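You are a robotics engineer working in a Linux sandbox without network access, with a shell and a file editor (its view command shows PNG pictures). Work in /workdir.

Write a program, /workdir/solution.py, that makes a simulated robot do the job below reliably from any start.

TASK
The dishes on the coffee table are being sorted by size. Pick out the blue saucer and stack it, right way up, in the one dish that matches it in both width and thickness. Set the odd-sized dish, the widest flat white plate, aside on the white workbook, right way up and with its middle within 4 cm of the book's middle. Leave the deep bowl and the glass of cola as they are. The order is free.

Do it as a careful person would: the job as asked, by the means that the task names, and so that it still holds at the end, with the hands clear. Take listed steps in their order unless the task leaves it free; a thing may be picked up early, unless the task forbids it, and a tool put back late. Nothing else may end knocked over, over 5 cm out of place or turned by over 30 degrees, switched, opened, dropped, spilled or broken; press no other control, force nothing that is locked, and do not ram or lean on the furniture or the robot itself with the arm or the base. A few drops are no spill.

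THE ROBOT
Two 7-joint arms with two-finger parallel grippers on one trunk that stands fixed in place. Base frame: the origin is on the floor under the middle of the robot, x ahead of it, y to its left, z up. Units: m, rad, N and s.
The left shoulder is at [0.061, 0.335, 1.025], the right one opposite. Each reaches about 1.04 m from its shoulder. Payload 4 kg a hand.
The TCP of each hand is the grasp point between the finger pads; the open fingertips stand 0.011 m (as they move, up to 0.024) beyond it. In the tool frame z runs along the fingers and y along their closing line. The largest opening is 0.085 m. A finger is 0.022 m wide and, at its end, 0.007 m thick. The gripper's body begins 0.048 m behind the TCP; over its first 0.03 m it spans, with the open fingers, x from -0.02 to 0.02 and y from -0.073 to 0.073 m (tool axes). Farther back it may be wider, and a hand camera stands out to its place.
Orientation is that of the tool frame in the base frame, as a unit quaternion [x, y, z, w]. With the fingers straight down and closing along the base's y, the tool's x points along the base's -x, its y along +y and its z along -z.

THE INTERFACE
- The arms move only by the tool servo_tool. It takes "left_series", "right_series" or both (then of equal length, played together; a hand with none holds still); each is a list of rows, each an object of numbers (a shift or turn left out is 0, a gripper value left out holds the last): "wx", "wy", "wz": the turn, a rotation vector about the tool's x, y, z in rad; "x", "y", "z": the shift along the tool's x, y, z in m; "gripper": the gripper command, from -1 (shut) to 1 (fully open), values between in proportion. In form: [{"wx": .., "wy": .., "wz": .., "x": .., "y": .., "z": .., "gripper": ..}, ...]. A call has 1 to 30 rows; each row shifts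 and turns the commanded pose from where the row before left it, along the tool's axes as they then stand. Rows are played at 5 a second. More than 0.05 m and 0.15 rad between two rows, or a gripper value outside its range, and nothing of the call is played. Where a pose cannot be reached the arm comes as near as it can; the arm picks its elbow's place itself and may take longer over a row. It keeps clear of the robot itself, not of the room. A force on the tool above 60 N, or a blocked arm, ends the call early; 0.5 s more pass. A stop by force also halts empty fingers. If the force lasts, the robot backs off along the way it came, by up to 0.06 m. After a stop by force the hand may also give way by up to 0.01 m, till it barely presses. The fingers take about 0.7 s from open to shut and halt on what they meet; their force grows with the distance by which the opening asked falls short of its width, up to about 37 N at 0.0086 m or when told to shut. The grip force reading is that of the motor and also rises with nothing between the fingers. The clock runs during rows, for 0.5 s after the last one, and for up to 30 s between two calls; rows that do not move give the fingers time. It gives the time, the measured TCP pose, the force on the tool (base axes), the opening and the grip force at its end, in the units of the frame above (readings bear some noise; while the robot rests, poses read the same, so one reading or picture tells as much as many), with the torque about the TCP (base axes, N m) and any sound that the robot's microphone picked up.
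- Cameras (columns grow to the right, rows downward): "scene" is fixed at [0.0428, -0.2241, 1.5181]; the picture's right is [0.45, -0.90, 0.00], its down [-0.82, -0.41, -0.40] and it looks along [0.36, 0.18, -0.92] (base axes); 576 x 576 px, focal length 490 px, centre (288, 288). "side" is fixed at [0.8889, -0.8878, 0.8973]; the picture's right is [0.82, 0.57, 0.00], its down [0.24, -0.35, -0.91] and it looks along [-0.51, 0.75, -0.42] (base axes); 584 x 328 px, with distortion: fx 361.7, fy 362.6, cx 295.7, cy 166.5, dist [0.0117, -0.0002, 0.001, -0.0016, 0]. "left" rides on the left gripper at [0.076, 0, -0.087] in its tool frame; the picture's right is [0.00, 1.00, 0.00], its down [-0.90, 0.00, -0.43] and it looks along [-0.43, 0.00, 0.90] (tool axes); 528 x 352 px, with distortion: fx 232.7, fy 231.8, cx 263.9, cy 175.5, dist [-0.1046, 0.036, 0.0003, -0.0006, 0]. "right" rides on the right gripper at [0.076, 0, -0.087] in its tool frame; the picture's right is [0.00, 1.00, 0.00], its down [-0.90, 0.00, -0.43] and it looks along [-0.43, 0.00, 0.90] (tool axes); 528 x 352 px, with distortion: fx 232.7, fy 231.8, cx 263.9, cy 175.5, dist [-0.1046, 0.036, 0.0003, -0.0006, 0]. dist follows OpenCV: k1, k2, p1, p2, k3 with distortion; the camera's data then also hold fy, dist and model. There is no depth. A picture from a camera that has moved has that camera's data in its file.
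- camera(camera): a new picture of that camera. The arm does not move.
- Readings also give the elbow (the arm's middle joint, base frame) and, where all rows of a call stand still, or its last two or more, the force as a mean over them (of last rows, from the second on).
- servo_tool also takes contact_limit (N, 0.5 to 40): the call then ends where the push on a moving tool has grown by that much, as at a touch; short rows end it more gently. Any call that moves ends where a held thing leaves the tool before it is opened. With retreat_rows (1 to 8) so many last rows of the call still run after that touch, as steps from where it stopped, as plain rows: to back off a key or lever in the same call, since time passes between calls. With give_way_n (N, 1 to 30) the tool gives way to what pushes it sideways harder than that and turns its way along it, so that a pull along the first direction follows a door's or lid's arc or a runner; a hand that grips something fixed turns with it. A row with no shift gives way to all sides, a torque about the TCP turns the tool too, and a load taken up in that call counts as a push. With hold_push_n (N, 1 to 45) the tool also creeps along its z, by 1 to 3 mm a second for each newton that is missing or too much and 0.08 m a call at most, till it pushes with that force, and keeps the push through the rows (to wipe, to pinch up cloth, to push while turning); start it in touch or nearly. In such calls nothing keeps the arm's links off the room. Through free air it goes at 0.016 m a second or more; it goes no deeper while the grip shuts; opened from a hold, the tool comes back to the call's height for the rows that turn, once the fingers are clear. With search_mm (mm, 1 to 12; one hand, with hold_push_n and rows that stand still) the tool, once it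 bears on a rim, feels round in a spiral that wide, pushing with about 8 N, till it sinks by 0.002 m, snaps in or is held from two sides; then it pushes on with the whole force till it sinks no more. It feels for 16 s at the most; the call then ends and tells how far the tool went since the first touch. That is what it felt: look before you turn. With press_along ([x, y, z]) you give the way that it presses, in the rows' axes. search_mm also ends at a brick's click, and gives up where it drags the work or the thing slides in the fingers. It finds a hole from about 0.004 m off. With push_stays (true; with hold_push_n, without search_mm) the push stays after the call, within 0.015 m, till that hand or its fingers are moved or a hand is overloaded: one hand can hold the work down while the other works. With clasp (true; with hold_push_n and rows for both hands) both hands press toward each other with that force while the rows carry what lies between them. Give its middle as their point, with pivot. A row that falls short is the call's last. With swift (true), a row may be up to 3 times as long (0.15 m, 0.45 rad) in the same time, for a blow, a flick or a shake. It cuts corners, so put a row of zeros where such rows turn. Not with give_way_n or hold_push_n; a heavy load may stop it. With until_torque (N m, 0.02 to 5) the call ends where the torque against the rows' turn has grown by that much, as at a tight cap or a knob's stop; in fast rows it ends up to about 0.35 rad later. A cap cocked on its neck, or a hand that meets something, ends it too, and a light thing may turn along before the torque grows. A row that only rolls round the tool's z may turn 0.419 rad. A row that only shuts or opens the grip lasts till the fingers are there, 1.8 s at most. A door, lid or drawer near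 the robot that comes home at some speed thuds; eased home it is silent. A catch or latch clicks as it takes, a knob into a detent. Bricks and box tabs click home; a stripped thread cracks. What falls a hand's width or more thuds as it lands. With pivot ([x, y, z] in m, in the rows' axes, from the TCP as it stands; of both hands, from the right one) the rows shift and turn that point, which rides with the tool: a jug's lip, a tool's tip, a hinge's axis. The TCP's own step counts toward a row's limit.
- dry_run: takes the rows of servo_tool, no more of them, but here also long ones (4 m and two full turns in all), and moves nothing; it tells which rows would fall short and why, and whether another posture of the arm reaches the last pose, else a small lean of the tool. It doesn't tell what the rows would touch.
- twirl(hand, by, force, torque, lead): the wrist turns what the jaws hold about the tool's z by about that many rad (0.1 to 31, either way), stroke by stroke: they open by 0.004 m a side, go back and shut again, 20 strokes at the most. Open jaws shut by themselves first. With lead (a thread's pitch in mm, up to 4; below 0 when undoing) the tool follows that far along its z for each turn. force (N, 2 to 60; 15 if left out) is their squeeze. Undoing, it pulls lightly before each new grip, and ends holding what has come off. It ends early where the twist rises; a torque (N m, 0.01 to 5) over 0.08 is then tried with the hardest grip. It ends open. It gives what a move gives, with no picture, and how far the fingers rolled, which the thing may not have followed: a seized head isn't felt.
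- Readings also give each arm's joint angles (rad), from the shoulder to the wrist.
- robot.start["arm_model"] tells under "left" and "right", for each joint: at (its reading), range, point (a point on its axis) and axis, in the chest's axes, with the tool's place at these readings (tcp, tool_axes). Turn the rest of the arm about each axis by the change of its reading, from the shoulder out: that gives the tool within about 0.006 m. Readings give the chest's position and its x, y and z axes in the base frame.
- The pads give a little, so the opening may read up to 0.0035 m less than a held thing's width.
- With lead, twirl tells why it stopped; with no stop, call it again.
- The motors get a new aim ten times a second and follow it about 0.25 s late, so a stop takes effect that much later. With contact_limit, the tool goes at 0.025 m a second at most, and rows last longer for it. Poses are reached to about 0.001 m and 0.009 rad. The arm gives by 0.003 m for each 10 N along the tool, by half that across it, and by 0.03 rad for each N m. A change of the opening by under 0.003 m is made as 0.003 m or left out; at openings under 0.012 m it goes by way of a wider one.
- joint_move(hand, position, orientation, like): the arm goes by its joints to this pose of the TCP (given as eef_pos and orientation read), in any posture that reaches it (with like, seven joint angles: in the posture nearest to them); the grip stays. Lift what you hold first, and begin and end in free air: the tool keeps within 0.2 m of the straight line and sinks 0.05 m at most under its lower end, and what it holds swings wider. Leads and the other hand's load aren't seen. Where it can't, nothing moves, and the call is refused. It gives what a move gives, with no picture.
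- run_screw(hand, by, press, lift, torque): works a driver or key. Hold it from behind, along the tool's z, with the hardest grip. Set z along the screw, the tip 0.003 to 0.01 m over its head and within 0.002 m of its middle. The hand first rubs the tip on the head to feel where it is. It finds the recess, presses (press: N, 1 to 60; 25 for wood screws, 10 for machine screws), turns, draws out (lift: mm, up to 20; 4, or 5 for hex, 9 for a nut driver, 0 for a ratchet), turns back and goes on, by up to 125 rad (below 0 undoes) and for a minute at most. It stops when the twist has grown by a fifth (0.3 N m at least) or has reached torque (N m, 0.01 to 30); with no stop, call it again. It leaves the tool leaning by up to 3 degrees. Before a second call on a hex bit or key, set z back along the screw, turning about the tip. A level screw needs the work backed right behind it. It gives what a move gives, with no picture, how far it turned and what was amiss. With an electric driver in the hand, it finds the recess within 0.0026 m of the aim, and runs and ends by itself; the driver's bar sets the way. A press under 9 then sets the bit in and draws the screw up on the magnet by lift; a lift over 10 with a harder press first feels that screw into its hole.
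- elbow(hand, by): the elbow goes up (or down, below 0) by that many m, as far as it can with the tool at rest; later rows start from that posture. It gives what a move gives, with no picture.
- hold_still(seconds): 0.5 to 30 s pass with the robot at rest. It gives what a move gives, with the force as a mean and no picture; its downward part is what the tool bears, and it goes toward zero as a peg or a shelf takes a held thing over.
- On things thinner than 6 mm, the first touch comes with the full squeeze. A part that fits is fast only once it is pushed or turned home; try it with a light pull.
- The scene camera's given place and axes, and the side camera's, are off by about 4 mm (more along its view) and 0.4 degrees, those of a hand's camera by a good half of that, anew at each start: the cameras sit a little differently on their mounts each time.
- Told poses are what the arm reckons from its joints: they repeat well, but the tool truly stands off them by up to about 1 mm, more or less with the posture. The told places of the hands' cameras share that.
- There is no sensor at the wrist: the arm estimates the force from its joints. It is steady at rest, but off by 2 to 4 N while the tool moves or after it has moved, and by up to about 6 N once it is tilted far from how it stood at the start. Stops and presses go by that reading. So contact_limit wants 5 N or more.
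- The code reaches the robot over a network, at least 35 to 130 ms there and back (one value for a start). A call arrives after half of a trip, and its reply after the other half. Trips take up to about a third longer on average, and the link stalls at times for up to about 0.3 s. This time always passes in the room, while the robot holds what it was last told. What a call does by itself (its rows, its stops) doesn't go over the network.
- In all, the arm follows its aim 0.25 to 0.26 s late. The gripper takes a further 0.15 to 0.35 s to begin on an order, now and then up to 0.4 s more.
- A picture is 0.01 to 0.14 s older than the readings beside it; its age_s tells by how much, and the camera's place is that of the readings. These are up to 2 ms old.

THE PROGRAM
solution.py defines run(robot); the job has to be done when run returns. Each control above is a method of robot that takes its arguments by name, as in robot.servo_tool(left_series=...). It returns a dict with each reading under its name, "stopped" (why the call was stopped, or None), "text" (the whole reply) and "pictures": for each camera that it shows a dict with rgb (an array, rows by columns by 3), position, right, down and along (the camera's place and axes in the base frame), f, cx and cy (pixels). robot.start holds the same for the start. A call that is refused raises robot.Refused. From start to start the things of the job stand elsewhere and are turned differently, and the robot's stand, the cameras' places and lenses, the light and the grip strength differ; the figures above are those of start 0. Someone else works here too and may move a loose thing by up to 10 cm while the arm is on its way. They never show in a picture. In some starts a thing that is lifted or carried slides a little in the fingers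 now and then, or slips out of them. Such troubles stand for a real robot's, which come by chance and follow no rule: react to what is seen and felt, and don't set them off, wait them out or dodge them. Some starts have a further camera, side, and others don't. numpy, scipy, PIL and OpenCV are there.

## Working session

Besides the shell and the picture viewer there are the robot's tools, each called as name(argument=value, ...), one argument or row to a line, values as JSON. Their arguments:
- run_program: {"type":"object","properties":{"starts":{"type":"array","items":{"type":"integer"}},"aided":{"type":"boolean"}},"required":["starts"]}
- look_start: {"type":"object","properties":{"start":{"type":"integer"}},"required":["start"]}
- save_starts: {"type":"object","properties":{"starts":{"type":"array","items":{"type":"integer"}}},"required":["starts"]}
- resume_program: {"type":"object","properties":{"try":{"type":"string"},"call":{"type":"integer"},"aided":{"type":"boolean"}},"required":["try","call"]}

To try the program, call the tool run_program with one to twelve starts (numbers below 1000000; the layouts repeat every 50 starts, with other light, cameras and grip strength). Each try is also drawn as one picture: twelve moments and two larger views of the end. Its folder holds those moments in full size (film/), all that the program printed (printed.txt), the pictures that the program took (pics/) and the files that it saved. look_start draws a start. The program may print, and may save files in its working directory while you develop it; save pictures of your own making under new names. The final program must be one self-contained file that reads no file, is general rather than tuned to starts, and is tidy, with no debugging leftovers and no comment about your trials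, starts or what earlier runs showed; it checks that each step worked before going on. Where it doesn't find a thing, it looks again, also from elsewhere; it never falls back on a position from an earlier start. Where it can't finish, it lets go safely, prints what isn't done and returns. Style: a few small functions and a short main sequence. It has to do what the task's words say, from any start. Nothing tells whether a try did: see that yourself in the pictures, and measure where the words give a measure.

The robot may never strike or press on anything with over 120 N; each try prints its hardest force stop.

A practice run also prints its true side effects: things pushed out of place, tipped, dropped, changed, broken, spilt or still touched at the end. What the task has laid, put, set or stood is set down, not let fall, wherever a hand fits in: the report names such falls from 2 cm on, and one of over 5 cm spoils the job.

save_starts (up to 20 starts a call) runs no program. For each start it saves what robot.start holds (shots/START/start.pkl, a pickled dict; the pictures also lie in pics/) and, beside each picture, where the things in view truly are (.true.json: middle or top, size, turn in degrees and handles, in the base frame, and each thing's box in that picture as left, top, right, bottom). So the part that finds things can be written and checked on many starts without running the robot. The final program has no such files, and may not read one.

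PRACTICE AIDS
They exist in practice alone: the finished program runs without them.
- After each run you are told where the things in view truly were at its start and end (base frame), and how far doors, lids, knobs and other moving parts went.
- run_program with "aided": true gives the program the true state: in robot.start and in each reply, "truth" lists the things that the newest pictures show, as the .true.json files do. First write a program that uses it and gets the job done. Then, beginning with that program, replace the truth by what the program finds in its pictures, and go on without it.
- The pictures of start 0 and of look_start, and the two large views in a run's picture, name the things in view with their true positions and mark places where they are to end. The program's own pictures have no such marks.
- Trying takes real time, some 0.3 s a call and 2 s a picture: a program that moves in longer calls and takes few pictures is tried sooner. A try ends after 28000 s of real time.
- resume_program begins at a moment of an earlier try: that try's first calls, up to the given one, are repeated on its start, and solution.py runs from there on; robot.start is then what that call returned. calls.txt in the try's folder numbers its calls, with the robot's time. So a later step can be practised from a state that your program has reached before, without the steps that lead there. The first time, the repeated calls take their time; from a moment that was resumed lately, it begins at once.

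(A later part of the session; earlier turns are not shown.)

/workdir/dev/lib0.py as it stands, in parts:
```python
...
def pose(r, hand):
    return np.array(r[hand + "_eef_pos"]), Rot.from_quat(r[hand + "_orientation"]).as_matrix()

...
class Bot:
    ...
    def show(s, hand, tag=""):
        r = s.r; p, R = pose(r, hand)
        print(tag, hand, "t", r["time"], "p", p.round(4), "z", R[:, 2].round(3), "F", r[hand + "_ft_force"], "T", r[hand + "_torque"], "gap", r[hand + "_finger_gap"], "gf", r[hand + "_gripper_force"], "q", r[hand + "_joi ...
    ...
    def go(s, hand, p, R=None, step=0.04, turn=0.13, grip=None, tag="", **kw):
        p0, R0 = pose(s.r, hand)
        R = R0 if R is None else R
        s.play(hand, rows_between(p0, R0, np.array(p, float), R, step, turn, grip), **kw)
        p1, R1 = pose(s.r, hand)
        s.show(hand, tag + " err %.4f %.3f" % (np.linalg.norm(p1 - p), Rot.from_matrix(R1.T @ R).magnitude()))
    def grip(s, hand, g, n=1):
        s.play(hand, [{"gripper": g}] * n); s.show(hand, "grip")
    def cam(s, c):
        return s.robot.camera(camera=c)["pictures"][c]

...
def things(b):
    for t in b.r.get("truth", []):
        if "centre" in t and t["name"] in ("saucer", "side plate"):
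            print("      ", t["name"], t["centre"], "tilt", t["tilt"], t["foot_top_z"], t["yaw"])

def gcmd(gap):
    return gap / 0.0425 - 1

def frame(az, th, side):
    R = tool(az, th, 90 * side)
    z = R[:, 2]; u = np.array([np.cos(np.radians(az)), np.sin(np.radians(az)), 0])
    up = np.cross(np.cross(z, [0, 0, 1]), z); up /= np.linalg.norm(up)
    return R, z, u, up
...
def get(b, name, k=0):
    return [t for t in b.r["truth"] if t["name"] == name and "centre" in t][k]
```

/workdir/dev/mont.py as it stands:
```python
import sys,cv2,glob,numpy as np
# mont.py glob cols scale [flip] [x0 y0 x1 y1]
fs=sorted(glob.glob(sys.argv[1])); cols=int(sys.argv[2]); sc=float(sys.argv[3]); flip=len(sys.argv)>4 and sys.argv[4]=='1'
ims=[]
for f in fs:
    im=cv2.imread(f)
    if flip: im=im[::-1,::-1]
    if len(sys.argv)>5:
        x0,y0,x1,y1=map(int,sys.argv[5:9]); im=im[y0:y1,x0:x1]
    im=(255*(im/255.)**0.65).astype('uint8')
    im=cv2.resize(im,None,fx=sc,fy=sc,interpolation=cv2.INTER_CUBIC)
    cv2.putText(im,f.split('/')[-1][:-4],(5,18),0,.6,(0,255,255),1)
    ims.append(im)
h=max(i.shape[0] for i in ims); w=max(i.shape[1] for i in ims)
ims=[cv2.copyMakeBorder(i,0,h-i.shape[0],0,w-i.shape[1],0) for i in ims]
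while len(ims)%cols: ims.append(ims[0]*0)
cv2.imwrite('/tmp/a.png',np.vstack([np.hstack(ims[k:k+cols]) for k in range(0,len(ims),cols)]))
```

```bash
cd /workdir; d=$(ls -d runs/*|tail -1); grep -B1000 -m1 RES $d/printed.txt | cut -c1-175 | sed 's/ z \[[^]]*\]//'; grep RES $d/printed.txt
```

```text
 err 0.0007 0.006 right t 1.6 p [ 0.4999 -0.4506  0.8003] F [0.8, 1.2, -0.7] T [-0.07, 0.17, -0.07] gap 0.0851 gf 0.0 q [-0.682, 0.78, -0.644, 1.782, 
 err 0.0007 0.004 left t 3.9 p [0.5509 0.0055 0.574 ] F [-0.8, 0.3, 0.6] T [-0.18, -0.12, -0.05] gap 0.0185 gf 0.0 q [0.246, 1.417, -0.278, 1.871, 0.1
 err 0.0011 0.005 left t 4.9 p [ 0.5705 -0.0156  0.4991] F [-0.3, 0.5, 0.9] T [-0.18, 0.0, -0.04] gap 0.0185 gf 0.0 q [0.274, 1.597, -0.283, 1.635, 0.
(74, 18) err 0.0011 0.006 left t 6.3 p [ 0.5768 -0.0202  0.4922] F [-0.3, -0.5, 4.1] T [-0.03, -0.08, 0.1] gap 0.0178 gf 0.0 q [0.274, 1.609, -0.286, 
       saucer [0.636, -0.08, 0.466] tilt 0 [0.456, 0.476] -90.0
       side plate [0.636, -0.08, 0.46] tilt 0 [0.45, 0.47] -90.0
       saucer [0.62, 0.221, 0.46] tilt 0 [0.45, 0.47] -31.0
(68, 16.5) err 0.0004 0.009 left t 7.5 p [ 0.5806 -0.0241  0.4899] F [-1.5, -0.3, 3.9] T [-0.13, -0.06, 0.07] gap 0.0178 gf 0.1 q [0.276, 1.616, -0.28
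       saucer [0.636, -0.08, 0.466] tilt 0 [0.456, 0.476] -90.0
       side plate [0.636, -0.08, 0.46] tilt 0 [0.45, 0.47] -90.0
       saucer [0.62, 0.221, 0.46] tilt 0 [0.45, 0.47] -31.0
(62, 14.5) err 0.0008 0.005 left t 8.6 p [ 0.5843 -0.0281  0.4882] F [-2.0, 0.8, 5.1] T [-0.13, -0.05, 0.07] gap 0.0178 gf 0.0 q [0.293, 1.62, -0.283,
       saucer [0.636, -0.08, 0.466] tilt 0 [0.456, 0.476] -90.0
       side plate [0.636, -0.08, 0.46] tilt 0 [0.45, 0.47] -90.0
       saucer [0.62, 0.221, 0.46] tilt 0 [0.45, 0.47] -31.0
(57, 13) err 0.0006 0.012 left t 9.6 p [ 0.5878 -0.0324  0.4859] F [-1.4, 1.3, 5.4] T [-0.22, 0.06, -0.07] gap 0.0178 gf 0.1 q [0.309, 1.618, -0.278, 
       saucer [0.639, -0.083, 0.466] tilt 0 [0.456, 0.476] -90.0
       side plate [0.636, -0.08, 0.46] tilt 0 [0.45, 0.47] -90.0
       saucer [0.62, 0.221, 0.46] tilt 0 [0.45, 0.47] -31.0
(53, 12.5) err 0.0023 0.009 left t 10.5 p [ 0.5904 -0.0357  0.4837] F [-0.3, 1.5, 1.2] T [-0.27, 0.03, -0.12] gap 0.0185 gf 0.1 q [0.3, 1.625, -0.286,
       saucer [0.639, -0.084, 0.466] tilt 0 [0.456, 0.476] -90.0
       side plate [0.636, -0.08, 0.46] tilt 0 [0.45, 0.47] -90.0
       saucer [0.62, 0.221, 0.46] tilt 0 [0.45, 0.47] -31.0
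(50, 12.2) err 0.0013 0.011 left t 11.5 p [ 0.5932 -0.0359  0.4857] F [-0.6, 1.2, 1.0] T [-0.25, 0.03, -0.17] gap 0.0185 gf 0.3 q [0.295, 1.63, -0.29,
       saucer [0.641, -0.086, 0.467] tilt 1 [0.455, 0.478] -91.0
       side plate [0.636, -0.08, 0.46] tilt 0 [0.45, 0.47] -90.0
       saucer [0.62, 0.221, 0.46] tilt 0 [0.45, 0.47] -31.0
grip left t 12.7 p [ 0.5961 -0.038   0.4911] F [-1.7, 1.3, 7.0] T [-0.65, -0.43, -0.23] gap 0.0077 gf 31.2 q [0.288, 1.632, -0.295, 1.513, 0.225, -0.7
       saucer [0.646, -0.09, 0.469] tilt 6 [0.449, 0.49] -91.0
       side plate [0.636, -0.08, 0.46] tilt 0 [0.45, 0.47] -90.0
       saucer [0.62, 0.221, 0.46] tilt 0 [0.45, 0.47] -31.0
 err 0.0022 0.007 left t 14.2 p [ 0.5942 -0.0365  0.5115] F [-0.6, 1.4, 2.8] T [-0.63, -0.49, -0.1] gap 0.0035 gf 26.7 q [0.311, 1.559, -0.279, 1.566,
       saucer [0.641, -0.085, 0.476] tilt 18 [0.434, 0.518] -92.0
       side plate [0.636, -0.08, 0.46] tilt 0 [0.45, 0.471] -90.0
       saucer [0.62, 0.221, 0.46] tilt 0 [0.45, 0.47] -31.0
 err 0.0031 0.022 left t 16.0 p [ 0.5916 -0.0371  0.5607] F [-0.9, -0.4, -0.6] T [0.14, -0.05, -0.11] gap 0.0032 gf 26.9 q [0.309, 1.435, -0.286, 1.66
       saucer [0.634, -0.083, 0.516] tilt 28 [0.458, 0.574] -95.0
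       side plate [0.636, -0.08, 0.46] tilt 0 [0.45, 0.47] -90.0
       saucer [0.62, 0.221, 0.46] tilt 0 [0.45, 0.47] -31.0
       saucer [0.634, -0.083, 0.516] tilt 28 [0.458, 0.574] -95.0
       side plate [0.636, -0.08, 0.46] tilt 0 [0.45, 0.47] -90.0
       saucer [0.62, 0.221, 0.46] tilt 0 [0.45, 0.47] -31.0
off [ 0.00221711 -0.01420504  0.07547159]
 err 0.0006 0.004 left t 19.4 p [0.5475 0.2231 0.5363] F [-2.6, 0.3, 1.2] T [-0.21, 0.23, -0.06] gap 0.0032 gf 26.5 q [0.124, 1.775, -0.276, 1.979, -0
       saucer [0.62, 0.221, 0.51] tilt 13 [0.477, 0.543] -47.0
       side plate [0.636, -0.08, 0.46] tilt 0 [0.45, 0.47] -90.0
       saucer [0.62, 0.221, 0.46] tilt 0 [0.45, 0.47] -31.0
tip 0.03833356197294807
 err 0.0007 0.003 left t 21.2 p [0.5477 0.2229 0.5062] F [-2.6, 0.3, 0.7] T [-0.13, 0.27, -0.07] gap 0.0032 gf 26.5 q [0.136, 1.836, -0.255, 1.895, -0
       saucer [0.62, 0.221, 0.48] tilt 13 [0.447, 0.513] -47.0
       side plate [0.636, -0.08, 0.46] tilt 0 [0.45, 0.47] -90.0
       saucer [0.62, 0.221, 0.46] tilt 0 [0.45, 0.47] -31.0
 err 0.0003 0.009 left t 22.6 p [0.548  0.2229 0.4964] F [-2.5, -1.1, 3.2] T [-0.11, 0.3, 0.15] gap 0.0032 gf 26.8 q [0.143, 1.859, -0.25, 1.862, -0.1
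       saucer [0.621, 0.221, 0.473] tilt 10 [0.445, 0.501] -47.0
       side plate [0.636, -0.08, 0.46] tilt 0 [0.45, 0.47] -90.0
       saucer [0.62, 0.221, 0.461] tilt 1 [0.448, 0.473] -31.0
grip left t 23.8 p [0.5477 0.223  0.4959] F [-2.3, -1.2, 3.0] T [-0.09, 0.33, 0.2] gap 0.014 gf 0.4 q [0.143, 1.859, -0.25, 1.862, -0.185, -1.648, 1.7
       saucer [0.619, 0.221, 0.47] tilt 7 [0.447, 0.493] -47.0
       side plate [0.636, -0.08, 0.46] tilt 0 [0.45, 0.47] -90.0
       saucer [0.62, 0.221, 0.46] tilt 0 [0.45, 0.47] -31.0
 err 0.0010 0.003 left t 25.2 p [0.5359 0.2235 0.4973] F [-3.5, 1.1, 1.7] T [-0.15, -0.11, -0.27] gap 0.014 gf 0.1 q [0.136, 1.873, -0.257, 1.89, -0.1
       saucer [0.617, 0.221, 0.469] tilt 5 [0.45, 0.487] -46.0
       side plate [0.636, -0.08, 0.46] tilt 0 [0.45, 0.47] -90.0
       saucer [0.62, 0.221, 0.46] tilt 0 [0.45, 0.47] -31.0
 err 0.0004 0.004 left t 27.0 p [0.5183 0.2235 0.4965] F [-2.2, -0.2, 1.7] T [0.04, 0.0, -0.12] gap 0.014 gf 0.0 q [0.148, 1.899, -0.258, 1.916, -0.18
       saucer [0.616, 0.222, 0.466] tilt 0 [0.456, 0.477] -47.0
       side plate [0.636, -0.08, 0.46] tilt 0 [0.45, 0.47] -90.0
       saucer [0.62, 0.221, 0.46] tilt 0 [0.45, 0.47] -31.0
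 err 0.0010 0.005 left t 28.2 p [0.4983 0.2227 0.5772] F [-1.7, 0.6, 2.4] T [-0.04, 0.07, -0.2] gap 0.014 gf 0.1 q [0.148, 1.778, -0.314, 2.173, -0.23
       saucer [0.616, 0.222, 0.466] tilt 0 [0.456, 0.477] -47.0
       side plate [0.636, -0.08, 0.46] tilt 0 [0.45, 0.47] -90.0
       saucer [0.62, 0.221, 0.46] tilt 0 [0.45, 0.47] -31.0
 err 0.0014 0.009 left t 30.6 p [ 0.6219 -0.0655  0.507 ] F [-1.0, 0.1, 1.3] T [-0.07, -0.08, 0.08] gap 0.0178 gf 0.1 q [0.335, 1.585, -0.307, 1.422, 
 err 0.0006 0.007 left t 31.5 p [ 0.6212 -0.0649  0.4902] F [0.1, 1.7, 1.6] T [-0.25, 0.04, 0.01] gap 0.0178 gf 0.1 q [0.328, 1.625, -0.312, 1.382, 0.
RES 10 16.9 1.6 0 [0.45, 0.47] [0.636, -0.08, 0.46]
RES 10 16.9 1.6 0 [0.45, 0.47] [0.636, -0.08, 0.46]
RES 10 15.6 0.4 0 [0.45, 0.47] [0.636, -0.08, 0.46]
RES 10 16.1 0.4 0 [0.45, 0.47] [0.636, -0.08, 0.46]
RES 10 13.5 1.5 0 [0.45, 0.47] [0.636, -0.08, 0.46]
RES 10 13.3 1.2 0 [0.45, 0.47] [0.636, -0.08, 0.46]
RES 10 12.3 1.4 0 [0.45, 0.47] [0.636, -0.08, 0.46]
RES 10 10.8 1.5 0 [0.45, 0.47] [0.636, -0.08, 0.46]
RES 10 10.2 1.1 0 [0.45, 0.47] [0.636, -0.08, 0.46]
RES 10 10.4 3.0 0 [0.45, 0.47] [0.636, -0.08, 0.46]
RES 10 10.1 5.7 0 [0.45, 0.47] [0.636, -0.08, 0.46]
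RES 10 9.0 10.5 0 [0.45, 0.47] [0.636, -0.08, 0.46]
RES 30 17.1 0.3 0 [0.45, 0.47] [0.636, -0.08, 0.46]
RES 30 16.0 0.8 0 [0.45, 0.47] [0.636, -0.08, 0.46]
RES 30 14.8 0.7 0 [0.45, 0.47] [0.636, -0.08, 0.46]
RES 30 13.9 0.8 0 [0.45, 0.47] [0.636, -0.08, 0.46]
RES 30 14.0 0.8 0 [0.45, 0.47] [0.636, -0.08, 0.46]
RES 30 11.3 0.2 0 [0.45, 0.47] [0.636, -0.08, 0.46]
RES 30 11.5 0.4 0 [0.45, 0.47] [0.636, -0.08, 0.46]
RES 30 10.4 1.4 0 [0.45, 0.47] [0.636, -0.08, 0.46]
RES 30 10.3 2.6 0 [0.45, 0.47] [0.636, -0.08, 0.46]
RES 30 10.0 6.8 0 [0.45, 0.47] [0.636, -0.08, 0.46]
RES 30 7.7 8.5 0 [0.45, 0.47] [0.639, -0.082, 0.46]
RES 40 17.6 1.2 0 [0.45, 0.47] [0.639, -0.082, 0.46]
RES 40 16.3 1.6 0 [0.45, 0.47] [0.639, -0.082, 0.46]
RES 40 15.1 2.0 0 [0.45, 0.47] [0.639, -0.082, 0.46]
RES 40 14.2 2.3 0 [0.45, 0.47] [0.639, -0.082, 0.46]
RES 40 12.7 0.9 0 [0.45, 0.47] [0.639, -0.082, 0.46]
RES 40 12.7 0.8 0 [0.45, 0.47] [0.639, -0.082, 0.46]
RES 40 10.3 2.8 0 [0.45, 0.47] [0.639, -0.082, 0.46]
RES 40 10.3 0.7 0 [0.45, 0.47] [0.639, -0.082, 0.46]
RES 40 10.3 3.8 0 [0.45, 0.47] [0.639, -0.082, 0.46]
RES 40 9.9 6.4 0 [0.45, 0.47] [0.639, -0.082, 0.46]
RES 40 9.2 12.6 0 [0.45, 0.47] [0.639, -0.082, 0.46]
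RES 45 17.2 0.6 0 [0.45, 0.47] [0.639, -0.082, 0.46]
RES 45 18.3 0.5 0 [0.45, 0.47] [0.639, -0.082, 0.46]
RES 45 17.4 0.1 0 [0.45, 0.47] [0.639, -0.082, 0.46]
RES 45 15.2 0.7 0 [0.45, 0.47] [0.639, -0.082, 0.46]
RES 45 15.4 0.4 0 [0.45, 0.47] [0.639, -0.082, 0.46]
RES 45 13.4 0.6 0 [0.45, 0.47] [0.639, -0.082, 0.46]
RES 45 13.1 0.9 0 [0.45, 0.47] [0.639, -0.082, 0.46]
RES 45 11.2 0.9 0 [0.45, 0.47] [0.639, -0.082, 0.46]
RES 45 11.4 1.7 0 [0.45, 0.47] [0.639, -0.082, 0.46]
RES 45 10.1 2.7 0 [0.45, 0.47] [0.639, -0.082, 0.46]
RES 45 10.3 5.2 0 [0.45, 0.47] [0.639, -0.082, 0.46]
RES 45 9.9 9.0 0 [0.45, 0.47] [0.639, -0.082, 0.46]
RES 50 19.9 0.6 0 [0.45, 0.47] [0.639, -0.082, 0.46]
RES 50 20.3 0.5 0 [0.45, 0.47] [0.639, -0.082, 0.46]
RES 50 18.4 1.3 0 [0.45, 0.47] [0.639, -0.082, 0.46]
RES 50 17.1 1.5 0 [0.45, 0.47] [0.639, -0.082, 0.46]
RES 50 17.3 1.1 0 [0.45, 0.47] [0.639, -0.082, 0.46]
RES 50 15.0 1.8 0 [0.45, 0.47] [0.639, -0.082, 0.46]
RES 50 15.2 1.8 0 [0.45, 0.47] [0.639, -0.082, 0.46]
RES 50 13.3 1.5 0 [0.45, 0.47] [0.639, -0.082, 0.46]
RES 50 11.9 1.5 0 [0.45, 0.47] [0.639, -0.082, 0.46]
RES 50 11.7 1.6 0 [0.45, 0.47] [0.639, -0.082, 0.46]
RES 50 11.1 1.7 0 [0.45, 0.47] [0.639, -0.082, 0.46]
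RES 50 10.0 4.1 0 [0.45, 0.47] [0.639, -0.082, 0.46]
RES 50 9.8 5.2 0 [0.45, 0.47] [0.639, -0.082, 0.46]
RES 50 9.6 9.6 0 [0.45, 0.47] [0.639, -0.082, 0.46]
RES 55 22.9 1.1 0 [0.45, 0.47] [0.638, -0.082, 0.46]
RES 55 21.9 0.8 0 [0.45, 0.47] [0.638, -0.082, 0.46]
RES 55 19.7 1.2 0 [0.45, 0.47] [0.638, -0.082, 0.46]
RES 55 20.1 0.3 0 [0.45, 0.47] [0.638, -0.082, 0.46]
RES 55 17.5 0.1 0 [0.45, 0.47] [0.638, -0.082, 0.46]
RES 55 17.7 0.1 0 [0.45, 0.47] [0.638, -0.082, 0.46]
RES 55 16.5 0.3 0 [0.45, 0.47] [0.638, -0.082, 0.46]
RES 55 15.5 0.7 0 [0.45, 0.47] [0.638, -0.082, 0.46]
RES 55 14.3 1.5 0 [0.45, 0.47] [0.638, -0.082, 0.46]
RES 55 13.4 1.9 0 [0.45, 0.47] [0.638, -0.082, 0.46]
RES 55 13.1 3.5 0 [0.45, 0.47] [0.638, -0.082, 0.46]
RES 55 12.5 6.0 0 [0.45, 0.47] [0.638, -0.082, 0.46]
RES 55 10.8 6.9 0 [0.45, 0.47] [0.638, -0.082, 0.46]
RES 55 9.3 7.4 0 [0.45, 0.47] [0.638, -0.082, 0.46]
RES 55 7.4 5.4 0 [0.45, 0.47] [0.638, -0.082, 0.46]
RES 55 7.5 5.7 0 [0.45, 0.47] [0.638, -0.082, 0.46]
RES 55 7.5 6.7 0 [0.45, 0.47] [0.638, -0.082, 0.46]
RES 55 5.6 6.0 2 [0.447, 0.477] [0.638, -0.081, 0.462]
RES 60 23.3 0.1 0 [0.45, 0.47] [0.636, -0.08, 0.46]
RES 60 23.0 0.4 0 [0.45, 0.47] [0.636, -0.08, 0.46]
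RES 60 22.3 0.4 0 [0.45, 0.47] [0.636, -0.08, 0.46]
RES 60 20.6 0.6 0 [0.45, 0.47] [0.636, -0.08, 0.46]
RES 60 20.1 0.6 0 [0.45, 0.47] [0.636, -0.08, 0.46]
RES 60 19.2 0.5 0 [0.45, 0.47] [0.636, -0.08, 0.46]
RES 60 17.8 1.1 0 [0.45, 0.47] [0.636, -0.08, 0.46]
RES 60 17.7 0.6 0 [0.45, 0.47] [0.636, -0.08, 0.46]
RES 60 16.4 0.6 0 [0.45, 0.47] [0.636, -0.08, 0.46]
RES 60 14.0 1.3 0 [0.45, 0.47] [0.636, -0.08, 0.46]
RES 60 14.6 0.8 0 [0.45, 0.47] [0.636, -0.08, 0.46]
RES 60 14.1 2.3 0 [0.45, 0.47] [0.636, -0.08, 0.46]
RES 60 13.1 4.6 0 [0.45, 0.47] [0.636, -0.08, 0.46]
RES 60 12.0 6.2 0 [0.45, 0.47] [0.636, -0.08, 0.46]
RES 60 10.7 6.5 0 [0.45, 0.47] [0.636, -0.08, 0.46]
RES 60 8.7 7.2 0 [0.45, 0.47] [0.636, -0.08, 0.46]
RES 60 7.1 4.1 0 [0.45, 0.47] [0.636, -0.08, 0.46]
RES 60 6.5 4.2 0 [0.45, 0.47] [0.636, -0.08, 0.46]
RES 60 6.8 6.1 0 [0.45, 0.47] [0.636, -0.08, 0.46]
RES 65 25.5 1.2 0 [0.45, 0.47] [0.633, -0.078, 0.46]
RES 65 24.5 1.0 0 [0.45, 0.47] [0.633, -0.078, 0.46]
RES 65 23.9 0.8 0 [0.45, 0.47] [0.633, -0.078, 0.46]
RES 65 22.7 0.4 0 [0.45, 0.47] [0.633, -0.078, 0.46]
RES 65 21.3 1.0 0 [0.45, 0.47] [0.633, -0.078, 0.46]
RES 65 21.4 0.8 0 [0.45, 0.47] [0.633, -0.078, 0.46]
RES 65 19.5 0.0 0 [0.45, 0.47] [0.633, -0.078, 0.46]
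RES 65 18.5 0.1 0 [0.45, 0.47] [0.633, -0.078, 0.46]
RES 65 18.3 0.5 0 [0.45, 0.47] [0.633, -0.078, 0.46]
RES 65 16.2 1.8 0 [0.45, 0.47] [0.633, -0.078, 0.46]
RES 65 16.2 1.2 0 [0.45, 0.47] [0.633, -0.078, 0.46]
RES 65 15.3 1.4 0 [0.45, 0.47] [0.633, -0.078, 0.46]
RES 65 14.5 3.3 0 [0.45, 0.47] [0.633, -0.078, 0.46]
RES 65 13.6 5.2 0 [0.45, 0.47] [0.633, -0.078, 0.46]
RES 65 12.3 5.6 0 [0.45, 0.47] [0.633, -0.078, 0.46]
RES 65 11.0 6.7 0 [0.45, 0.47] [0.633, -0.078, 0.46]
RES 65 10.1 6.3 0 [0.45, 0.47] [0.633, -0.078, 0.46]
RES 65 8.1 6.8 0 [0.45, 0.47] [0.633, -0.078, 0.46]
RES 65 7.1 6.3 0 [0.45, 0.47] [0.633, -0.078, 0.46]
RES 65 6.2 5.8 0 [0.45, 0.47] [0.633, -0.078, 0.46]
RES 65 5.9 7.3 0 [0.45, 0.47] [0.633, -0.078, 0.46]
RES 70 28.0 0.5 0 [0.45, 0.47] [0.633, -0.078, 0.46]
RES 70 26.5 0.7 0 [0.45, 0.47] [0.633, -0.078, 0.46]
RES 70 25.0 0.1 0 [0.45, 0.47] [0.633, -0.078, 0.46]
RES 70 25.4 0.4 0 [0.45, 0.47] [0.633, -0.078, 0.46]
RES 70 22.0 0.7 0 [0.45, 0.47] [0.633, -0.078, 0.46]
RES 70 23.8 0.2 0 [0.45, 0.47] [0.633, -0.078, 0.46]
RES 70 21.1 0.3 0 [0.45, 0.47] [0.633, -0.078, 0.46]
RES 70 20.4 0.1 0 [0.45, 0.47] [0.633, -0.078, 0.46]
RES 70 20.1 0.1 0 [0.45, 0.47] [0.633, -0.078, 0.46]
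RES 70 18.4 -0.1 0 [0.45, 0.47] [0.633, -0.078, 0.46]
RES 70 17.5 -0.1 0 [0.45, 0.47] [0.633, -0.078, 0.46]
RES 70 16.9 0.0 0 [0.45, 0.47] [0.633, -0.078, 0.46]
RES 70 16.0 1.9 0 [0.45, 0.47] [0.633, -0.078, 0.46]
RES 70 15.6 4.5 0 [0.45, 0.47] [0.633, -0.078, 0.46]
RES 70 13.7 6.0 0 [0.45, 0.47] [0.633, -0.078, 0.46]
RES 70 13.0 6.5 0 [0.45, 0.47] [0.633, -0.078, 0.46]
RES 70 12.2 6.6 0 [0.45, 0.471] [0.633, -0.078, 0.46]
RES 70 10.1 7.1 2 [0.447, 0.476] [0.633, -0.078, 0.462]
```

```bash
cd /workdir; sed -n 20,30p runs/006_start23/calls.txt; cat > dev/e5.py <<'EOF'
def run(robot):
    b = Bot(robot)
    c = np.array([0.636, -0.08, 0.45]); w = np.array([0.756, -0.32, 0.464])
    gap = 0.018
    R, z, u, up = frame(-45, 42, -1)
    at = lambda r, h: c - u * r / 1000 + Z * h / 1000 - 0.024 * z + up * gap / 2
    b.go("left", at(135, 100), R, grip=gcmd(gap)); b.cam("scene")
    b.go("left", at(112, 20), R)
    for r, h in ((105, 6), (92, 5.5), (87, 5.5), (83, 5.5), (80, 5.5)):
        b.go("left", at(r, h), R, step=0.003, tag=str((r, h))); things(b)
    b.cam("left")
    b.grip("left", -1); things(b)
    b.go("left", at(80, 40), R, step=0.005); things(b)
    b.go("left", at(80, 120), R, step=0.01); things(b)
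    b.cam("left"); things(b)
    t = get(b, "side plate"); p, Rm = pose(b.r, "left")
    off = Rm.T @ (np.array(t["centre"]) - p); print("off", off)
    b.r = robot.hold_still(seconds=10); b.show("left"); things(b)
    R2, z2, u2, up2 = frame(-50, 32, -1)
    b.go("left", w + Z * 0.07 - R2 @ off, R2, step=0.02, turn=0.08); things(b); b.cam("left")
    p = w + Z * 0.03 - R2 @ off
    tipz = lambda p, g: (p + 0.024 * z2 - up2 * g / 2)[2] - 0.464
    print("tip", tipz(p, 0.014))
    b.go("left", p, R2, step=0.005); things(b)
    p = p + Z * (0.0085 - tipz(p, 0.014))
    b.go("left", p, R2, step=0.003); things(b); b.cam("left")
    b.grip("left", gcmd(0.014)); things(b); b.cam("left")
    b.go("left", p - u2 * 0.012, R2, step=0.003); things(b)
    b.go("left", p - u2 * 0.035, R2, step=0.003); things(b); b.cam("left")
    b.go("left", p - u2 * 0.05 + Z * 0.08, R2); things(b)
EOF
cat dev/lib0.py dev/e5.py > solution.py
```

```text
20 22.6 s camera
21 23.8 s servo_tool
22 23.9 s camera
23 25.2 s servo_tool
24 27.0 s servo_tool
25 27.0 s camera
26 28.2 s servo_tool
27 30.6 s servo_tool
28 31.5 s servo_tool
29 32.3 s servo_tool
30 33.0 s servo_tool
```

resume_program(
  try="runs/006_start23",
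  call=26,
  aided=true,
)

```text
start 23: the program ran to its end; ended at 72 s after 25 calls; force stops 0; side effects: none; picture: runs/007_start23/film.png
truly, at the start (base frame, m): saucer middle [0.636, -0.08, 0.466], turned -90.0 degrees; saucer top [0.62, 0.221, 0.456], turned -31.0 degrees; side plate middle [0.636, -0.08, 0.46], turned -90.0 degrees; workbook middle [0.756, -0.32, 0.457], turned -5.0 degrees; saucer middle [0.62, 0.221, 0.46], turned -31.0 degrees; cereal bowl middle [0.856, 0.08, 0.484], turned -90.0 degrees; coffee table middle [0.724, -0.07, 0.225], turned -92.0 degrees; glass middle [0.897, 0.321, 0.515], turned -90.0 degrees
truly, at the end (base frame, m): saucer middle [0.616, 0.222, 0.466], turned -47.0 degrees; saucer top [0.62, 0.221, 0.456], turned -31.0 degrees; side plate middle [0.756, -0.321, 0.474], turned -96.0 degrees; workbook middle [0.756, -0.32, 0.457], turned -5.0 degrees; coffee table middle [0.724, -0.07, 0.225], turned -92.0 degrees; cereal bowl middle [0.856, 0.08, 0.484], turned -90.0 degrees; saucer middle [0.62, 0.221, 0.46], turned -31.0 degrees
221, 0.46] tilt 0 [0.45, 0.47] -31.0
 err 0.0012 0.010 left t 59.6 p [ 0.6922 -0.2443  0.5583] z [ 0.537 -0.652 -0.535] F [-0.2, 1.1, -2.3] T [0.1, 0.39, -0.18] gap 0.0046 gf 28.7 q [0.534, 1.705, -0.354, 0.86, 0.356, -0.356, 1.742] None
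       saucer [0.616, 0.222, 0.466] tilt 0 [0.456, 0.477] -47.0
       side plate [0.754, -0.321, 0.532] tilt 9 [0.5, 0.565] -97.0
tip 0.03628995435740451
 err 0.0007 0.005 left t 62.6 p [ 0.6925 -0.2441  0.5193] z [ 0.546 -0.651 -0.528] F [-0.8, -0.2, -3.0] T [0.17, 0.05, -0.14] gap 0.0046 gf 28.2 q [0.548, 1.812, -0.37, 0.733, 0.41, -0.349, 1.707] None
       saucer [0.616, 0.222, 0.466] tilt 0 [0.456, 0.477] -47.0
       side plate [0.755, -0.321, 0.494] tilt 9 [0.463, 0.526] -96.0
 err 0.0023 0.024 left t 65.1 p [ 0.6944 -0.2436  0.4929] z [ 0.55  -0.661 -0.511] F [0.4, 1.0, 0.7] T [-0.34, -0.03, -0.16] gap 0.0049 gf 28.9 q [0.552, 1.904, -0.407, 0.609, 0.525, -0.335, 1.646] None
       saucer [0.616, 0.222, 0.466] tilt 0 [0.456, 0.477] -47.0
       side plate [0.757, -0.322, 0.477] tilt 3 [0.459, 0.494] -96.0
grip left t 66.4 p [ 0.6933 -0.2433  0.4913] z [ 0.548 -0.651 -0.526] F [-0.8, 1.0, 0.5] T [-0.01, 0.04, -0.2] gap 0.014 gf 0.4 q [0.557, 1.899, -0.4, 0.609, 0.508, -0.316, 1.649] None
       saucer [0.616, 0.222, 0.466] tilt 0 [0.456, 0.477] -47.0
       side plate [0.757, -0.321, 0.474] tilt 0 [0.464, 0.484] -96.0
 err 0.0006 0.003 left t 68.5 p [ 0.6855 -0.2348  0.4908] z [ 0.544 -0.65  -0.531] F [-0.2, 1.6, 0.6] T [-0.18, 0.0, -0.24] gap 0.014 gf 0.0 q [0.548, 1.871, -0.368, 0.691, 0.452, -0.363, 1.682] None
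       saucer [0.616, 0.222, 0.466] tilt 0 [0.456, 0.477] -47.0
       side plate [0.756, -0.321, 0.474] tilt 0 [0.464, 0.484] -96.0
 err 0.0005 0.003 left t 70.7 p [ 0.6705 -0.2173  0.4913] z [ 0.544 -0.65  -0.531] F [-0.2, 0.7, 0.4] T [0.04, -0.01, -0.12] gap 0.014 gf 0.0 q [0.517, 1.831, -0.36, 0.834, 0.391, -0.456, 1.758] None
       saucer [0.616, 0.222, 0.466] tilt 0 [0.456, 0.477] -47.0
       side plate [0.756, -0.321, 0.474] tilt 0 [0.464, 0.484] -96.0
       saucer [0.62, 0.221, 0.46] tilt 0 [0.45, 0.47] -31.0
 err 0.0010 0.005 left t 72.1 p [ 0.6612 -0.2044  0.5713] z [ 0.544 -0.652 -0.528] F [0.5, 0.4, 1.6] T [0.04, 0.12, -0.22] gap 0.014 gf 0.1 q [0.483, 1.613, -0.326, 1.148, 0.291, -0.548, 1.808] None
       saucer [0.616, 0.222, 0.466] tilt 0 [0.456, 0.477] -47.0
       side plate [0.756, -0.321, 0.474] tilt 0 [0.464, 0.484] -96.0
       saucer [0.62, 0.221, 0.46] tilt 0 [0.45, 0.47] -31.0
```

```bash
cd /workdir; d=$(ls -d runs/*|tail -1); grep -v ' saucer' $d/printed.txt | cut -c1-175 | sed 's/ z \[[^]]*\]//'; python3 dev/mont.py "$d/pics/*_left.png" 3 1
```

```text
 err 0.0020 0.006 left t 30.1 p [0.532  0.024  0.5708] F [-0.4, -0.1, 1.2] T [0.05, 0.09, 0.06] gap 0.0178 gf 0.1 q [0.291, 1.449, -0.168, 1.95, 0.26,
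 err 0.0020 0.004 left t 32.1 p [0.5494 0.007  0.4944] F [-0.6, 1.6, 0.9] T [-0.35, -0.05, -0.07] gap 0.0178 gf 0.0 q [0.314, 1.621, -0.166, 1.714, 0.
(105, 6) err 0.0013 0.004 left t 33.9 p [0.5523 0.0023 0.4781] F [-1.4, 0.4, 1.1] T [-0.07, -0.15, 0.12] gap 0.0178 gf 0.0 q [0.318, 1.658, -0.164, 1.
       side plate [0.636, -0.08, 0.46] tilt 0 [0.45, 0.47] -90.0
(92, 5.5) err 0.0012 0.004 left t 36.2 p [ 0.563  -0.0061  0.4772] F [-1.1, 0.2, 1.4] T [-0.23, -0.08, -0.02] gap 0.0178 gf 0.1 q [0.318, 1.658, -0.18
       side plate [0.636, -0.08, 0.46] tilt 0 [0.45, 0.47] -90.0
(87, 5.5) err 0.0010 0.006 left t 37.2 p [ 0.5651 -0.01    0.4783] F [-1.1, 0.6, 0.5] T [-0.23, -0.14, -0.01] gap 0.0178 gf 0.1 q [0.332, 1.653, -0.17
       side plate [0.636, -0.08, 0.46] tilt 0 [0.45, 0.47] -90.0
(83, 5.5) err 0.0006 0.008 left t 38.1 p [ 0.569  -0.0124  0.4784] F [-0.8, 0.4, 0.3] T [-0.23, -0.14, -0.07] gap 0.0178 gf 0.1 q [0.33, 1.653, -0.183
       side plate [0.636, -0.08, 0.46] tilt 0 [0.45, 0.47] -90.0
(80, 5.5) err 0.0007 0.004 left t 39.1 p [ 0.5713 -0.0157  0.478 ] F [-0.8, 0.8, -1.4] T [-0.25, -0.16, -0.08] gap 0.0178 gf 0.8 q [0.332, 1.653, -0.1
       side plate [0.638, -0.082, 0.46] tilt 0 [0.45, 0.47] -90.0
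grip left t 41.1 p [ 0.5734 -0.016   0.4824] F [-0.6, 2.0, 3.9] T [-0.63, -0.42, -0.1] gap 0.0059 gf 30.0 q [0.332, 1.653, -0.183, 1.59, 0.283, -0.887
       side plate [0.642, -0.086, 0.463] tilt 3 [0.445, 0.481] -91.0
 err 0.0047 0.020 left t 43.1 p [ 0.5695 -0.0151  0.5083] F [-0.3, 0.7, -0.9] T [-0.24, -0.1, -0.28] gap 0.0049 gf 28.7 q [0.346, 1.567, -0.178, 1.665
       side plate [0.636, -0.082, 0.472] tilt 14 [0.428, 0.517] -92.0
 err 0.0013 0.003 left t 45.6 p [ 0.5715 -0.0148  0.5939] F [0.2, 1.4, -2.8] T [-0.09, 0.13, -0.25] gap 0.0046 gf 28.5 q [0.33, 1.375, -0.195, 1.836, 
       side plate [0.637, -0.081, 0.552] tilt 19 [0.497, 0.607] -93.0
       side plate [0.637, -0.081, 0.552] tilt 19 [0.497, 0.607] -93.0
off [ 0.00076572 -0.03132002  0.0971945 ]
 left t 56.3 p [ 0.571  -0.0149  0.5933] F [0.2, 1.3, -3.0] T [-0.02, 0.2, -0.23] gap 0.0046 gf 28.8 q [0.33, 1.375, -0.195, 1.838, 0.223, -0.84, 1.84
       side plate [0.636, -0.081, 0.551] tilt 19 [0.496, 0.606] -93.0
 err 0.0012 0.010 left t 59.6 p [ 0.6922 -0.2443  0.5583] F [-0.2, 1.1, -2.3] T [0.1, 0.39, -0.18] gap 0.0046 gf 28.7 q [0.534, 1.705, -0.354, 0.86, 0
       side plate [0.754, -0.321, 0.532] tilt 9 [0.5, 0.565] -97.0
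tip 0.03628995435740451
 err 0.0007 0.005 left t 62.6 p [ 0.6925 -0.2441  0.5193] F [-0.8, -0.2, -3.0] T [0.17, 0.05, -0.14] gap 0.0046 gf 28.2 q [0.548, 1.812, -0.37, 0.733,
       side plate [0.755, -0.321, 0.494] tilt 9 [0.463, 0.526] -96.0
 err 0.0023 0.024 left t 65.1 p [ 0.6944 -0.2436  0.4929] F [0.4, 1.0, 0.7] T [-0.34, -0.03, -0.16] gap 0.0049 gf 28.9 q [0.552, 1.904, -0.407, 0.609,
       side plate [0.757, -0.322, 0.477] tilt 3 [0.459, 0.494] -96.0
grip left t 66.4 p [ 0.6933 -0.2433  0.4913] F [-0.8, 1.0, 0.5] T [-0.01, 0.04, -0.2] gap 0.014 gf 0.4 q [0.557, 1.899, -0.4, 0.609, 0.508, -0.316, 1.
       side plate [0.757, -0.321, 0.474] tilt 0 [0.464, 0.484] -96.0
 err 0.0006 0.003 left t 68.5 p [ 0.6855 -0.2348  0.4908] F [-0.2, 1.6, 0.6] T [-0.18, 0.0, -0.24] gap 0.014 gf 0.0 q [0.548, 1.871, -0.368, 0.691, 0.
       side plate [0.756, -0.321, 0.474] tilt 0 [0.464, 0.484] -96.0
 err 0.0005 0.003 left t 70.7 p [ 0.6705 -0.2173  0.4913] F [-0.2, 0.7, 0.4] T [0.04, -0.01, -0.12] gap 0.014 gf 0.0 q [0.517, 1.831, -0.36, 0.834, 0.
       side plate [0.756, -0.321, 0.474] tilt 0 [0.464, 0.484] -96.0
 err 0.0010 0.005 left t 72.1 p [ 0.6612 -0.2044  0.5713] F [0.5, 0.4, 1.6] T [0.04, 0.12, -0.22] gap 0.014 gf 0.1 q [0.483, 1.613, -0.326, 1.148, 0.2
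       side plate [0.756, -0.321, 0.474] tilt 0 [0.464, 0.484] -96.0
```

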